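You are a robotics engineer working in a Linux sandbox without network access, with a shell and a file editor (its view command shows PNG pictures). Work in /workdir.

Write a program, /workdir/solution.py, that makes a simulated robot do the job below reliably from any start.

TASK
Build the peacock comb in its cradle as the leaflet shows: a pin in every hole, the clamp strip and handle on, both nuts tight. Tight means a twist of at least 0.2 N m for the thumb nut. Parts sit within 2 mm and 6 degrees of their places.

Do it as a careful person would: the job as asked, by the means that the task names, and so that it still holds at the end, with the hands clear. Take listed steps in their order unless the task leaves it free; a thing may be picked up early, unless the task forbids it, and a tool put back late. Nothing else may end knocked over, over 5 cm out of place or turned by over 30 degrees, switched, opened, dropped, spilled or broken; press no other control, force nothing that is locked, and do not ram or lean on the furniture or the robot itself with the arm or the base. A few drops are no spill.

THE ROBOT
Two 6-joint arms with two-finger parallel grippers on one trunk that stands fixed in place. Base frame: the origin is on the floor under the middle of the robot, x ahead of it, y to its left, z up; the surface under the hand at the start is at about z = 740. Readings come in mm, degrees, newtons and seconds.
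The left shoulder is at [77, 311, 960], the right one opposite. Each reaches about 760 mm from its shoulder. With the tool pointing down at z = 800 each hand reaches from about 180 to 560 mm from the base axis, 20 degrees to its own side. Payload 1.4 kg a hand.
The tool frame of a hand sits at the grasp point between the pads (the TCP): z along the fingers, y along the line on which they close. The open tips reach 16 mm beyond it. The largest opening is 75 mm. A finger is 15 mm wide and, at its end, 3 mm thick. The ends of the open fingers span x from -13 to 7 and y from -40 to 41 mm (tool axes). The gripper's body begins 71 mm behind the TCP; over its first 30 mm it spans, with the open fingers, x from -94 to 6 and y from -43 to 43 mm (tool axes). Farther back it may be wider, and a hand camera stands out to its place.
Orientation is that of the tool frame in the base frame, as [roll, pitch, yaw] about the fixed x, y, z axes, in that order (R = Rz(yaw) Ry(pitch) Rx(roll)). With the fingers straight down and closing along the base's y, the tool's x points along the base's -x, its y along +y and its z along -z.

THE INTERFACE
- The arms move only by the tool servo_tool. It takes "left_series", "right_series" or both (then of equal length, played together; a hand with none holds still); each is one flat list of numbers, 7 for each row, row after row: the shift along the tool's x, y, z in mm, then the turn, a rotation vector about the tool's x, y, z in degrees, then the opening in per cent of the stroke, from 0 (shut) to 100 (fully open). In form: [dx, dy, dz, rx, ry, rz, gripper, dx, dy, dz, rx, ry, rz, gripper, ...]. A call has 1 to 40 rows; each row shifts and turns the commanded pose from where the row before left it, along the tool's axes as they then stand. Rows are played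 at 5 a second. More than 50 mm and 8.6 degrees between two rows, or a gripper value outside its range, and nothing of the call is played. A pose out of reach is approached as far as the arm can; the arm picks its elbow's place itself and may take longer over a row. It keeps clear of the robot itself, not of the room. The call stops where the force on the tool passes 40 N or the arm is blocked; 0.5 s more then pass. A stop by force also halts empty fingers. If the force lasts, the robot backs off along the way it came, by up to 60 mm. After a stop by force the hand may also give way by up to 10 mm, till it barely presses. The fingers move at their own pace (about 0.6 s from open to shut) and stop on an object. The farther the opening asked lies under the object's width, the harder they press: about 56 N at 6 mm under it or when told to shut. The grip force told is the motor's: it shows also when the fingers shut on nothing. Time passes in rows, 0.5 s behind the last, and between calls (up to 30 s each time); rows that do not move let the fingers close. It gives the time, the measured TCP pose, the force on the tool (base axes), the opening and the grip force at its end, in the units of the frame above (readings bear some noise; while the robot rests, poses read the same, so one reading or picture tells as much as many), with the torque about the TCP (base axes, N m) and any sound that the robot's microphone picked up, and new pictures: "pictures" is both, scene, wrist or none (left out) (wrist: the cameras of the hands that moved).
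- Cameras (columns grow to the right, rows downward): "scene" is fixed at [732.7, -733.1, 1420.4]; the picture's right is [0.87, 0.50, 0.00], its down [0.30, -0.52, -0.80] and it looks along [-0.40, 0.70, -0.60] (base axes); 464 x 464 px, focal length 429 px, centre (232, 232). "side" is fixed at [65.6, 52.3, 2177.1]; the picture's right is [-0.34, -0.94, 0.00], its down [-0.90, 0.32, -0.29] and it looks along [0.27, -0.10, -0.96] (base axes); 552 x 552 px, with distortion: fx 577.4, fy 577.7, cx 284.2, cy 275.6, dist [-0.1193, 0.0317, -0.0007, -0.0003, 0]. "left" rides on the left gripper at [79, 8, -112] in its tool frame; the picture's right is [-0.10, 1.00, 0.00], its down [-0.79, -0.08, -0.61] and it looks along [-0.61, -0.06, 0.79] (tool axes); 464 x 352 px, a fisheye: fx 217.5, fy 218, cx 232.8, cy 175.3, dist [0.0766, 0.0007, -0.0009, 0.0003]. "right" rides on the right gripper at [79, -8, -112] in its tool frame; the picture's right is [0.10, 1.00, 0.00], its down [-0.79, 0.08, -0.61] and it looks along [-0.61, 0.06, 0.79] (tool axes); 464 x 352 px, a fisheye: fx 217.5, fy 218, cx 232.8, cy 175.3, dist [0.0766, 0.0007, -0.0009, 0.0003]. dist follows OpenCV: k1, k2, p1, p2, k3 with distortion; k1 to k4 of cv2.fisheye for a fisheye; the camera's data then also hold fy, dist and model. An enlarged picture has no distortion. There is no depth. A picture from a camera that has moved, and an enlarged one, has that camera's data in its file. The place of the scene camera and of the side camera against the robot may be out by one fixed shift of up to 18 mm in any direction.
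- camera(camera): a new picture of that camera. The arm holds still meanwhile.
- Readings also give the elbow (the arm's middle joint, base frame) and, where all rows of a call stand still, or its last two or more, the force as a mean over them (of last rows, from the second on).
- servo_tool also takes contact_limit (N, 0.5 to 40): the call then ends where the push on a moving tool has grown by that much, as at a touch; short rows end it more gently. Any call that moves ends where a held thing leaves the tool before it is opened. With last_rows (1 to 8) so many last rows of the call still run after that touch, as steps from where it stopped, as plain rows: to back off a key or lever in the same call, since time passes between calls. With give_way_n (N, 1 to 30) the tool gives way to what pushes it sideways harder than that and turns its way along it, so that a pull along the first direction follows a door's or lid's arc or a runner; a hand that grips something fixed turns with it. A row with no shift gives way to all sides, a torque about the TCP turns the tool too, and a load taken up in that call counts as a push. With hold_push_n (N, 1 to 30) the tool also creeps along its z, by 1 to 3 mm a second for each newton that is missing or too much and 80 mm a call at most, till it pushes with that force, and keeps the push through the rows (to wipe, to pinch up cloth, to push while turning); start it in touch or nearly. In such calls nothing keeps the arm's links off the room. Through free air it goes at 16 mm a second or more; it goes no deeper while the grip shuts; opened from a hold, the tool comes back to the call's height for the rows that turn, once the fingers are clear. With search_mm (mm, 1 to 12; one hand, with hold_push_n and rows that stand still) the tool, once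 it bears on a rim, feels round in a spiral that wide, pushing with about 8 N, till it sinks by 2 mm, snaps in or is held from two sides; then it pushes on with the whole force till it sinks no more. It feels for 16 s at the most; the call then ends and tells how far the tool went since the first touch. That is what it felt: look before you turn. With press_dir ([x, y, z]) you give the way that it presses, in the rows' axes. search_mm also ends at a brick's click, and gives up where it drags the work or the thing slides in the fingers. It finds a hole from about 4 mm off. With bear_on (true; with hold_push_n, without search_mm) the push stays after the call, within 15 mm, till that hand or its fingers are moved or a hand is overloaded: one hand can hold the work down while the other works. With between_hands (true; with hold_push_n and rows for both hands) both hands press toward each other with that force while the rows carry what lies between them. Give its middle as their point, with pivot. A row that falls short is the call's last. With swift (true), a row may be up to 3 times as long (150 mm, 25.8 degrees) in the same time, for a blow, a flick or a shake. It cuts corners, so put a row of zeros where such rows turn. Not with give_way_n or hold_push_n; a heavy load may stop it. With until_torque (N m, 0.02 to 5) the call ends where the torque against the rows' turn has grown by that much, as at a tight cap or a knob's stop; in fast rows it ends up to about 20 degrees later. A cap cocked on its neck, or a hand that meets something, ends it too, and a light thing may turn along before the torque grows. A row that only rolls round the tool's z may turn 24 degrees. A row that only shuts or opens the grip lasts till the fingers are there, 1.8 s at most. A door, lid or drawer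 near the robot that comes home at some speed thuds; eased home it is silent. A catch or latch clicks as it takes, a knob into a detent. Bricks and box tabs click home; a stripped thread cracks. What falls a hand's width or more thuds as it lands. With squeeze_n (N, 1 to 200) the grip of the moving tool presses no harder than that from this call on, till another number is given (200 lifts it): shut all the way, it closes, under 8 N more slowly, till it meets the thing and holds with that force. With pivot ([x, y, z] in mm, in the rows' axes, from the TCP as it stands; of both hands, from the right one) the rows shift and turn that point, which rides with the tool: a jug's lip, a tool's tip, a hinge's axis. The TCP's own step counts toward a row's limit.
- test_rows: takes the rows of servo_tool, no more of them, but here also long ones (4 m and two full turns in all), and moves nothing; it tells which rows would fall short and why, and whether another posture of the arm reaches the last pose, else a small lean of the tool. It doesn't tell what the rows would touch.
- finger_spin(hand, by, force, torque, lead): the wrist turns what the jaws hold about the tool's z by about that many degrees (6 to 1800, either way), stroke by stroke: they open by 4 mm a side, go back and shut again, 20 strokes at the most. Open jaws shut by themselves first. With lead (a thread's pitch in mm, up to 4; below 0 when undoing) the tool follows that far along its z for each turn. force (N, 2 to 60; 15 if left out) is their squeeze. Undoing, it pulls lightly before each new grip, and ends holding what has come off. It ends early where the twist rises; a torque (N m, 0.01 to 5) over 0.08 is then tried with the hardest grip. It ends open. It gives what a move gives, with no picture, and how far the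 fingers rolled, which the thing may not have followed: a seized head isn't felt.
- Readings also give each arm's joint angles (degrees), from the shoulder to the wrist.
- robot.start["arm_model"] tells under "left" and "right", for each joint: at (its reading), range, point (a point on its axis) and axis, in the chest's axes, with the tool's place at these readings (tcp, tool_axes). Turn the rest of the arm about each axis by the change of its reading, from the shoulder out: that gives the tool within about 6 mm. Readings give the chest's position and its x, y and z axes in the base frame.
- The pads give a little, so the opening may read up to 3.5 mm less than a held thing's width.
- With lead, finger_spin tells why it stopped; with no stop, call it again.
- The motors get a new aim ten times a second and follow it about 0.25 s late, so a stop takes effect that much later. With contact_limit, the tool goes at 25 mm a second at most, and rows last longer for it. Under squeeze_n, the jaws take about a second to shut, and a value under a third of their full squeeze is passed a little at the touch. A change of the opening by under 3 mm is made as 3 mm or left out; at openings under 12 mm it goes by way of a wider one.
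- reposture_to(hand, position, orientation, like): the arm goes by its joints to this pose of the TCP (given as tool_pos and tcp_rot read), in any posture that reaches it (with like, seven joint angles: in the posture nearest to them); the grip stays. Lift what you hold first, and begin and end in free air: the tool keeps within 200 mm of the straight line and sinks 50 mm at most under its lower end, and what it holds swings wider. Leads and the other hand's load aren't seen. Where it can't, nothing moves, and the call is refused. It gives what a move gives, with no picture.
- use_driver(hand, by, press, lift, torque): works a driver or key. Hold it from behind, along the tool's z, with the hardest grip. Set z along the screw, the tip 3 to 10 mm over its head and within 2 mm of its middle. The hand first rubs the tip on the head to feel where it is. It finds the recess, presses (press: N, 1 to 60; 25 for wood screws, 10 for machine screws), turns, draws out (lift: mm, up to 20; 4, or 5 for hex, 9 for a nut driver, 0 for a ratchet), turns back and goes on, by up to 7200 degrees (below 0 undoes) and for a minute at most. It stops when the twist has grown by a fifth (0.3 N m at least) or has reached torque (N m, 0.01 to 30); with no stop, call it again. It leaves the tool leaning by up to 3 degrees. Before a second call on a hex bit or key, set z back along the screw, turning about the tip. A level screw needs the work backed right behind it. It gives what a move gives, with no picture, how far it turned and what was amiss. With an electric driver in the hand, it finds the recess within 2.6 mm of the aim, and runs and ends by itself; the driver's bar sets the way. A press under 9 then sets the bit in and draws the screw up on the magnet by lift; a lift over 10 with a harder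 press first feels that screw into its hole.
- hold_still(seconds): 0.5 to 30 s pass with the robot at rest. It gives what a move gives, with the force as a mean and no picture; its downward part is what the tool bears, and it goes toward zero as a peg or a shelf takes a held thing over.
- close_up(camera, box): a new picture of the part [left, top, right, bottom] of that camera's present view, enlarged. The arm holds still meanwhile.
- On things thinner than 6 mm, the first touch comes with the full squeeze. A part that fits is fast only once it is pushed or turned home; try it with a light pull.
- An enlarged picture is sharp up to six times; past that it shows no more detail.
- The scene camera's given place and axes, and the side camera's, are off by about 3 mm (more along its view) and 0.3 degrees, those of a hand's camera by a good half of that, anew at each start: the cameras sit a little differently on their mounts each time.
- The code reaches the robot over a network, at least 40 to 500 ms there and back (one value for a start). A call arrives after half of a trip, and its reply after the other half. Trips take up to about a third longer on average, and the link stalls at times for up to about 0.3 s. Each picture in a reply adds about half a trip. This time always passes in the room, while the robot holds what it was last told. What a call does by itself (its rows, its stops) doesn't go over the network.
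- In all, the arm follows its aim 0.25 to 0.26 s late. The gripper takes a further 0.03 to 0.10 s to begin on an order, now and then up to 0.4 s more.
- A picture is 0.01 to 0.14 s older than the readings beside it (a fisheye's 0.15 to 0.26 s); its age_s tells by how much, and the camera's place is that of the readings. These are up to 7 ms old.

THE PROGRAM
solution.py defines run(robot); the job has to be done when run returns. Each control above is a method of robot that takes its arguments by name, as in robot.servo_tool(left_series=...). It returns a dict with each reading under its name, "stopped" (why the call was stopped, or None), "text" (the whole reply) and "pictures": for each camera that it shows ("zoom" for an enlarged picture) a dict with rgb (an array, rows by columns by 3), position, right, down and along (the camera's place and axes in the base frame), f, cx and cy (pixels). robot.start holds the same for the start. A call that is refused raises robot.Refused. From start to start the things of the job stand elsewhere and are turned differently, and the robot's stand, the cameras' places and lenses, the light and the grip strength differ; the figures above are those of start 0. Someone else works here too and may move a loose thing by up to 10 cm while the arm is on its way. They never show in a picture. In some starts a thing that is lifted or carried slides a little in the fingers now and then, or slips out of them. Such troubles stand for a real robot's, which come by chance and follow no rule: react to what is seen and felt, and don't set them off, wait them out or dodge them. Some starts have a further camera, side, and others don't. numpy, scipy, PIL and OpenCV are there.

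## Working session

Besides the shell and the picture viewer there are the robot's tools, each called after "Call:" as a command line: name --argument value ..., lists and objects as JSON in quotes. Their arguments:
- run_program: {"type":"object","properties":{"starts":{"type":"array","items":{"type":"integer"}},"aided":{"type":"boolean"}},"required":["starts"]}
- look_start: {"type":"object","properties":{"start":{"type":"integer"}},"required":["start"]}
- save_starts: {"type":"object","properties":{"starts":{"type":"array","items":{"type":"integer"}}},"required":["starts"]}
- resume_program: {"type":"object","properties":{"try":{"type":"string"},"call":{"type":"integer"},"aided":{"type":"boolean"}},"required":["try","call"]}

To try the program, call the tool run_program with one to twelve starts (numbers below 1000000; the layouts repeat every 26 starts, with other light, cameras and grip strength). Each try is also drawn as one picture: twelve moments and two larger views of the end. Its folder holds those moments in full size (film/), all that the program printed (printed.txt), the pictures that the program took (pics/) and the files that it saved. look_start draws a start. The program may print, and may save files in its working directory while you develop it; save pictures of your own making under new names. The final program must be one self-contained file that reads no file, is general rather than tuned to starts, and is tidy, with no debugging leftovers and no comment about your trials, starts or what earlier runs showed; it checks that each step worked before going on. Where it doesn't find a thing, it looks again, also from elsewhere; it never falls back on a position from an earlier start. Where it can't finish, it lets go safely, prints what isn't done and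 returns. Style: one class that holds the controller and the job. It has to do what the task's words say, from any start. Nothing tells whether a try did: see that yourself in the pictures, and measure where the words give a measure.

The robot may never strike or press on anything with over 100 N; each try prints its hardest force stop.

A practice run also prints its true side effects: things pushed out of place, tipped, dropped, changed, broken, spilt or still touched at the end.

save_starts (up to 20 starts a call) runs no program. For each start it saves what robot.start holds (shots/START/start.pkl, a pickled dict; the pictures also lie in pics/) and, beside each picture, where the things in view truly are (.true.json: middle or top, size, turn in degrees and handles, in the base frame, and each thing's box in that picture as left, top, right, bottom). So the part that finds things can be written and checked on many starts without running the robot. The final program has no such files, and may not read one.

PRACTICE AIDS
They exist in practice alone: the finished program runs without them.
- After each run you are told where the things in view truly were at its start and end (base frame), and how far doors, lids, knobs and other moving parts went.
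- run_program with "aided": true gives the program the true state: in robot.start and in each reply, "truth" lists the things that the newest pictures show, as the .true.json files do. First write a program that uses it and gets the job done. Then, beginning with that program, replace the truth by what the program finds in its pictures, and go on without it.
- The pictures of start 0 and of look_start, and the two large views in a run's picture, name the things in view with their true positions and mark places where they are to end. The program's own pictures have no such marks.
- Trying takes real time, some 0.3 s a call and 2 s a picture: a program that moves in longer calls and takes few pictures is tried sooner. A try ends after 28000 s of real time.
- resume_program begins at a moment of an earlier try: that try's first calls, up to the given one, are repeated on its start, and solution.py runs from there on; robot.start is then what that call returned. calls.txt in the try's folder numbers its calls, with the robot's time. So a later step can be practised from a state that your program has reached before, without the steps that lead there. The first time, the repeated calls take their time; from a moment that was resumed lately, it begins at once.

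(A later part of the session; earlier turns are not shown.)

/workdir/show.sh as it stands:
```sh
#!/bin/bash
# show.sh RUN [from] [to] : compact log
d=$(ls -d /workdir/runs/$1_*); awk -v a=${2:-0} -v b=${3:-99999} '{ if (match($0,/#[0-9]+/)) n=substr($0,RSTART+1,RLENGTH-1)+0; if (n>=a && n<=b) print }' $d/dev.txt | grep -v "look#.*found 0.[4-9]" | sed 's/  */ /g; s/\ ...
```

```bash
cd /workdir; grep -E "STATE|MISHAP|!!|MOVED|UNSURE.*wide|wide.*UNSURE|   wide|examine|entered|sits" runs/025_start0/dev.txt | sed 's/  */ /g' | cut -c1-150 | awk '!/sits/ || $2<5' | head -90; grep STROKE runs/025_start0/dev.txt | cut -c1-150 | sed 's/  */ /g'
```

```text
 MOVED thumb nut [456.0, -192.0, 760.0] -65.0 0
STATE 13 cpu 6 real 23
 entered 1.3883423047343695 -5.076167844246925
 sits 0.28406189258138687 0.7617499885639063 0.19929338706367594
STATE 44 cpu 9 real 68
 entered 1.4097339429883597 -6.585333134488792
 sits 0.6659707559063758 0.5556683005899004 0.3308438758588163
STATE 72 cpu 12 real 113
 entered 0.6523984277584808 -7.875672407983416
 sits 0.7345335327661716 0.5994001759457888 0.09983891956074961
STATE 101 cpu 16 real 152
 entered 1.3129602000862168 -7.572230838232713
 sits 0.3385007431656418 0.6319402698999284 0.5010171819451942
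STATE 128 cpu 19 real 184
 entered 0.8950461634581507 -6.473859652129931
 sits 1.579457870172995 0.5091053534330285 1.311218894448836
STATE 153 cpu 22 real 217
 entered 0.8702866469532119 -6.729775668895854
 sits 0.5072116398213973 0.5534404467439344 0.6951647584066514
STATE 181 cpu 26 real 249
 entered 0.9148738034942678 -4.758374245089271
 sits 1.5722111686789522 0.7086680298347119 1.6655308549729526
STATE 208 cpu 29 real 282
 entered 1.0145006516858541 -4.1121565864921195
 sits 1.3322751126094214 0.49667278552033167 1.0333916229749665
STATE 234 cpu 32 real 312
STATE 234 cpu 32 real 312
 examine clamp strip [-105.71 187.84 753. ] -> [-106.24 199.19 761.68] [-0.2 -0.02 0.98] merit 0.38 found 0.46 n 647
 examine handle [-103.51 -209.45 753. ] -> [-105.04 -200.29 752.73] [-0.01 0. 1. ] merit 0.58 found 0.58 n 595
 examine thumb nut [-81.65 -47.2 753. ] -> [-83.64 -46.35 753.19] [0.08 0. 1. ] merit 0.48 found 0.48 n 151
 examine thumb nut [ -54.74 -172.82 753. ] -> [ -55.66 -172.06 753.34] [ 0.05 -0. 1. ] merit 0.46 found 0.46 n 143
 MOVED clamp strip [405.0, 178.0, 781.0] -90.0 1
 entered 0.6934639015672783 -5.79866599082311
 sits 0.775409076903106 0.2821960508936172 1.543507070761275
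STATE 277 cpu 47 real 373
STATE 277 cpu 47 real 373
 entered 1.35223228744507 -7.392220781350602
 sits 1.0673330808805055 -0.7870372362951912 0.33682806713850355
STATE 307 cpu 50 real 411
STATE 307 cpu 50 real 411
 MOVED thumb nut [427.0, -65.0, 781.0] 124.0 1
 entered 1.1373060750636248 -7.242781729506078
 sits 0.9459253609894404 0.1045516883275468 0.5206461548164846
STATE 334 cpu 55 real 462
 MOVED thumb nut [453.0, -193.0, 783.0] -65.0 1
 entered 0.7055357413877452 -5.505839413816943
 sits 0.6587711427902554 -0.2511632559399004 0.1405242736990928
STATE 496 cpu 72 real 953
 wide [ 0.12 -105.7 830.8 ] found 0.34 for 0.22
STATE 654 cpu 90 real 1324
STATE 695 cpu 100 real 1377
STROKE 129.62542924303656 [ 0. -0.01 0.02] z 838.1154439164259
STROKE 129.8252749718427 [0.03 0.01 0. ] z 837.885595366821
STROKE 129.87733042058844 [ 0. 0. -0.03] z 837.5289101241844
STROKE 129.89780188287318 [-0.03 0. 0. ] z 837.2951714216297
STROKE 129.82818199273893 [-0.02 -0.02 -0.02] z 836.8908697849434
STROKE 129.54063599782944 [ 0.04 0.03 -0.02] z 836.5827708901861
STROKE 129.75964540222836 [ 0.01 0. -0.01] z 836.1446249302929
STROKE 129.9930555669626 [-0.02 -0.03 -0.03] z 835.7890130084186
STROKE 129.46499525401435 [-0.01 0.05 -0.01] z 835.5492816257113
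STROKE 129.7579879572883 [ 0.02 0.01 -0.02] z 835.2540232617248
STROKE 129.73440561497577 [ 0.01 0. -0.01] z 834.9174706769502
STROKE 129.64058038554268 [ 0.02 0.01 -0.02] z 834.4948982425099
STROKE 129.7236901923272 [ 0.02 -0.01 0. ] z 834.141303113337
STROKE 129.57137261173025 [-0.03 -0.04 0.02] z 833.6949654146534
STROKE 129.82268595314292 [0.02 0.01 0.02] z 833.4772974871814
STROKE 129.61135232084655 [-0.01 -0.01 -0.05] z 833.0017606698788
STROKE 69.78990067464481 [ 0. -0.02 0. -0.01 -0.08 0.02 0.01] z 832.5814742887433
STROKE 129.74691201230718 [ 0. 0.03 -0. ] z 837.7454729825308
STROKE 129.8323231030235 [0.03 0.03 0.01] z 837.4182896567655
STROKE 129.6106504052403 [-0.03 -0.03 0.01] z 837.1720466706352
STROKE 129.4990718969335 [ 0. 0.01 -0.02] z 836.8950673522008
STROKE 129.79617246017926 [-0.01 -0.01 -0.04] z 836.5713920437299
STROKE 129.5705854517017 [ 0.01 0. -0.01] z 836.2916335490592
STROKE 129.5744210038513 [-0.01 0.04 -0. ] z 835.9775203024819
STROKE 129.90389503803394 [ 0.01 -0.03 -0.01] z 835.6525834671713
STROKE 129.80540038215761 [0. 0.05 0.03] z 835.3396004799567
STROKE 129.76772106672337 [-0.01 -0.01 -0.03] z 835.0049510504846
STROKE 129.92946495437587 [ 0.03 -0.02 -0.05] z 834.61353183488
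STROKE 129.63706309124316 [-0.02 -0.04 0. ] z 834.2516950413358
STROKE 129.64941536194686 [-0.04 -0.03 -0.04] z 833.9085019677605
STROKE 129.72079998141265 [ 0.01 -0.01 -0.02] z 833.5225950656518
STROKE 129.82481904280675 [0.01 0.06 0. ] z 833.174595975087
STROKE 129.8468576027593 [-0.03 -0.01 -0.03 -0.05 0. -0.03 -0.01 0.01 -0.05 -0.02 -0.01 0. 0. ] z 832.8347367202143
STROKE 119.69063416630769 [ 0.01 -0.03 0.07 -0.02 0.02 0.01 0.05 0.03 0.07 0.05 0.11 0.07] z 831.6360628229025
STROKE 57.605185793444676 [0.03 0.05 0.03 0.2 0.25 0.38] z 832.4062547138254
STROKE 57.71687372398634 [0.14 0.2 0.19 0.11 0.23 0.29] z 831.0649846265751
STROKE 26.992658023349424 [0.21 0.16 0.49] z 832.3151796762642
```

```bash
cd /workdir; cp show.sh /tmp/; sed -i 's/ls -d \/workdir\/runs\/$1_\*/ls -d \/workdir\/runs\/$1*/' show.sh; ./show.sh 025_start5 335 | grep -v snap | cut -c1-220
```

```text
 measure handle [-4.22 -2.05 857.38] [0.02 0.02 1.] moved [-0.28 -0.58 0.63 -0.46 0.09 0.16] found 0.39 n 835 2
 grip [14.01 8.79 35.21] [-0.4 -0.26 -0.88]
 miss 13.435538253065397
#336 r t616 r2 at [-2.7 -2.2 888.5] err [-2.9 -1.2 -3. -0.4 0.8 -0.1] dq [0. 0.8 0. -1.6 0. -0.3] F [-2.1, -1.1, -2.0] [-0.02, 0.06, -0.03] gap 19.7 57.9
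#337 r t618 r1 at [-1.7 -1.4 889.4] err [-1.8 -0.6 -2.2 -0.2 0.6 0.] dq [0. -0.3 0. -0.7 0. 0.] F [1.8, 0.9, -0.5] [-0.02, 0.04, -0.02] gap 19.7 57.6
#338 r t620 r1 at [-1.1 -1.4 890.6] err [-1.2 -0.9 -1.2 -0.2 0.3 -0.] dq [0. 0. -0.4 0. 0. 0.] F [-2.9, -1.7, -1.9] [-0.01, -0.01, 0.05] gap 19.7 57.5
#339 r t622 r1 at [-1. -1.3 890.6] err [-1.2 -0.5 -0.5 -0.1 0.3 -0.] dq [0. 0. 0. -0.4 0. 0.] F [-2.2, -1.3, -0.7] [-0.01, 0.03, 0.03] gap 19.7 57.6
#340 r t623 r1 at [-1.3 -2. 890.4] err [-0.6 -0.7 -0.3 -0. 0.3 -0.3] dq [0. 0. 0. 0. 0. -0.4] F [1.1, 0.2, 0.0] [-0.03, -0.01, -0.03] gap 19.7 58.3
#341 r t625 r1 at [-0.4 -1.7 890.2] err [-0.7 -0.5 -0.7 -0.1 0.2 -0.1] dq [0. 0. 0. -0.5 0. 0.] F [1.0, 0.6, -1.0] [-0.05, 0.03, 0.0] gap 19.7 57.7
 measure handle [0.85 -0.12 851.02] [0.01 0.01 1.] moved [-0.04 0.7 -0.51 0.13 0.02 0.09] found 0.38 n 834 2
 grip [13.57 8.94 35.94] [-0.4 -0.26 -0.88]
 miss 1.974564826298382
#345 r t630 r5 at [-0.5 -2.5 878.8] err [1.2 0.5 1.2 0.1 -0.2 0.1] dq [0. 1.5 0. 0. 0. 0.] F [-0.5, -1.6, -0.7] [0.05, -0.03, -0.04] gap 19.7 58.5
 measure handle [-0.19 -0.7 839.42] [0.03 0.02 1.] moved [0.09 0.18 0.01 0.03 -0.04 -0.01] found 0.38 n 832 2
 grip [13.41 8.85 36.02] [-0.4 -0.26 -0.88]
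 entered 0.9007502910312948 -4.353837059375451
#348 r t634 r3 at [-1. -3.2 867.7] err [0.4 -0.4 -0.4 0.2 0.2 -0.1] dq [-0.1 -1.5 5.8 -6.5 -0.4 0.2] F [3.9, 1.7, -0.5] [-0.11, 0.03, 0.03] gap 19.7 58.2
 measure handle [0.1 0.13 827.82] [0.01 -0. 1.] moved [-0.13 0.48 -0.55 0.05 0.26 0.15] found 0.42 n 698 2
 grip [13.18 9.11 36.68] [-0.4 -0.27 -0.88]
#351 r t637 r0 at [-1.3 -3.3 867.] err [-0.3 -0. -0.7 -0.1 0. 0.1] dq F [0.3, 0.1, -0.6] [-0.02, 0.02, -0.04] gap 37.7 0.0
#352 r t640 r3 at [-9.7 -2.2 907.1] err [1.9 1.1 1.4 0.3 -0.3 0.2] dq [0.5 -4.2 -2.2 6.2 0.2 0.5] F [0.7, -0.5, -1.4] [0.04, -0.03, 0.08] gap 37.7 0.1
 measure handle [-0.02 0.07 827.85] [-0. -0. 1.] moved [-0.12 -0.06 0.02 -0.18 -0.79 -0.18] found 0.39 n 794 2
 sits 0.39300429377509805 -0.8223363584479557 0.28548015726126114
STATE 354 cpu 57 real 455
STATE 354 cpu 57 real 455
 sits 190.80291302180783 -84.83503673297639 91.06529013620973
PLAN thumb nut DETOUR left 3.2632800099838217 [0.68 0. -0.73] [0.56 0.32 -0.77] [-106.08 89.37 755.05]
 travel room 20.0
 !! call 355 servo_tool None ["left hand out of reach, approached as far as the arm can: row 14 (row 14: the arm would meet the robot's body; short by 3.0 mm and 1.0 degrees)"]
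#355 l t662 r17 at [-193.4 121.5 818.7] err [12.8 -11.8 16.7 1.2 3.3 -6.8] dq [17.6 7.9 34.5 -34.1 39.7 52.4] F [0.3, 2.0, 1.9] [-0.02, 0.02, -0.09] gap 41.8 0.1
MISHAP the left arm was stopped on its way
 sits 190.80291302180783 -84.83503673297639 91.06529013620973
PLAN thumb nut DETOUR left 3.2391450626309743 [0.68 0. -0.73] [0.56 0.32 -0.77] [-106.08 89.37 755.05]
 travel room 18.6
 !! call 357 servo_tool None ["left hand out of reach, approached as far as the arm can: row 3 (row 3: the arm would meet the robot's body; short by 7.0 mm and 2.0 degrees)"]
#357 l t681 r5 at [-195.1 122.8 817.1] err [11.2 -10.4 15.1 1.5 3.3 -6.6] dq [2.6 1. 5.5 -5.1 6.2 8.5] F [0.8, 0.4, 2.4] [-0.02, 0.01, 0.01] gap 41.8 0.1
MISHAP the left arm was stopped on its way
 sits 190.80291302180783 -84.83503673297639 91.06529013620973
PLAN thumb nut DETOUR left 3.2499008712889 [0.68 0. -0.73] [0.56 0.32 -0.77] [-106.08 89.37 755.05]
 travel room 18.6
 !! call 359 servo_tool None ["left hand out of reach, approached as far as the arm can: row 2 (row 2: the arm would meet the robot's body; short by 4.0 mm and 1.0 degrees)"]
#359 l t701 r5 at [-195.8 123.3 816.2] err [10.5 -10. 14.2 1.6 3.4 -6.6] dq [2.5 0.9 5.1 -5. 6. 8.3] F [-0.6, 1.8, 1.9] [0.0, -0.02, 0.0] gap 41.8 0.1
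MISHAP the left arm was stopped on its way
 sits 190.80291302180783 -84.83503673297639 91.06529013620973
PLAN thumb nut DETOUR left 3.2505524119125644 [0.68 0. -0.73] [0.56 0.32 -0.77] [-106.08 89.37 755.05]
 travel room 18.6
 !! call 361 servo_tool None ["left hand out of reach, approached as far as the arm can: row 2 (row 2: the arm would meet the robot's body; short by 4.0 mm and 1.0 degrees)"]
#361 l t720 r5 at [-195.6 122.7 816.1] err [10.6 -10.5 14.1 1.5 3.4 -6.7] dq [2.4 0.8 5.1 -5. 5.9 8.2] F [-0.6, 0.7, 0.7] [-0.03, -0.02, -0.03] gap 41.8 0.0
MISHAP the left arm was stopped on its way
 sits 190.80291302180783 -84.83503673297639 91.06529013620973
PLAN thumb nut DETOUR left 3.2557921936830656 [0.68 0. -0.73] [0.56 0.32 -0.77] [-106.08 89.37 755.05]
 travel room 18.6
 !! call 363 servo_tool None ["left hand out of reach, approached as far as the arm can: row 1 (row 1: the arm would meet the robot's body; short by 3.0 mm and 0.0 degrees)"]
#363 l t740 r5 at [-196.1 122.4 815.8] err [10.2 -10.9 13.8 1.5 3.3 -6.7] dq [2.4 0.7 5.1 -4.8 5.9 8.3] F [0.1, 0.9, 1.3] [0.06, 0.07, -0.06] gap 41.8 0.0
MISHAP the left arm was stopped on its way
 sits 190.80291302180783 -84.83503673297639 91.06529013620973
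PLAN thumb nut DETOUR left 3.2512149309259466 [0.68 0. -0.73] [0.56 0.32 -0.77] [-106.08 89.37 755.05]
 travel room 18.6
 !! call 365 servo_tool None ["left hand out of reach, approached as far as the arm can: row 1 (row 1: the arm would meet the robot's body; short by 4.0 mm and 0.0 degrees)"]
#365 l t759 r5 at [-196. 122. 815.5] err [10.2 -11.2 13.5 1.5 3.3 -6.8] dq [2.3 0.7 5. -4.8 5.9 8.2] F [1.5, -0.5, -0.2] [0.01, 0.07, -0.01] gap 41.8 0.1
MISHAP the left arm was stopped on its way
 sits 190.80291302180783 -84.83503673297639 91.06529013620973
PLAN thumb nut DETOUR left 3.2521924634097052 [0.68 0. -0.73] [0.56 0.32 -0.77] [-106.08 89.37 755.05]
 travel room 18.6
 !! call 367 servo_tool None ["left hand out of reach, approached as far as the arm can: row 1 (row 1: the arm would meet the robot's body; short by 4.0 mm and 0.0 degrees)"]
#367 l t778 r5 at [-196. 122.1 815.5] err [10.3 -11.2 13.4 1.5 3.3 -6.8] dq [2.3 0.6 5. -4.6 5.9 8.2] F [1.1, 0.9, -0.2] [-0.03, 0.06, -0.06] gap 41.8 0.1
MISHAP the left arm was stopped on its way
 sits 190.80291302180783 -84.83503673297639 91.06529013620973
PLAN thumb nut DETOUR left 3.2532821244259833 [0.68 0. -0.73] [0.56 0.32 -0.77] [-106.08 89.37 755.05]
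 travel room 18.6
 !! call 369 servo_tool None ["left hand out of reach, approached as far as the arm can: row 1 (row 1: the arm would meet the robot's body; short by 4.0 mm and 0.0 degrees)"]
#369 l t797 r5 at [-195.9 122. 815.4] err [10.3 -11.2 13.4 1.5 3.3 -6.8] dq [2.3 0.6 5. -4.6 5.9 8.2] F [-0.3, 0.3, 0.2] [0.02, 0.06, -0.05] gap 41.8 0.1
MISHAP the left arm was stopped on its way
 travel room 20.0
#371 l t805 r26 at [-226.2 507.8 1000.9] err [-0.4 0.2 0.9 0.2 -0.1 0.] dq [-82. -19.8 -29.6 65.2 -32. -57.4] F [0.3, -0.1, -0.6] [0.03, 0.02, 0.02] gap 41.8 0.0
 travel room 20.0
#372 r t812 r19 at [-227.2 -373.5 1002.] err [-0.3 -1.2 2. -0.3 -0.6 0.] dq [-58.4 -36.8 24. 24.6 10.8 42.2] F [2.5, -1.0, 0.8] [0.0, -0.04, 0.06] gap 37.7 0.1
```

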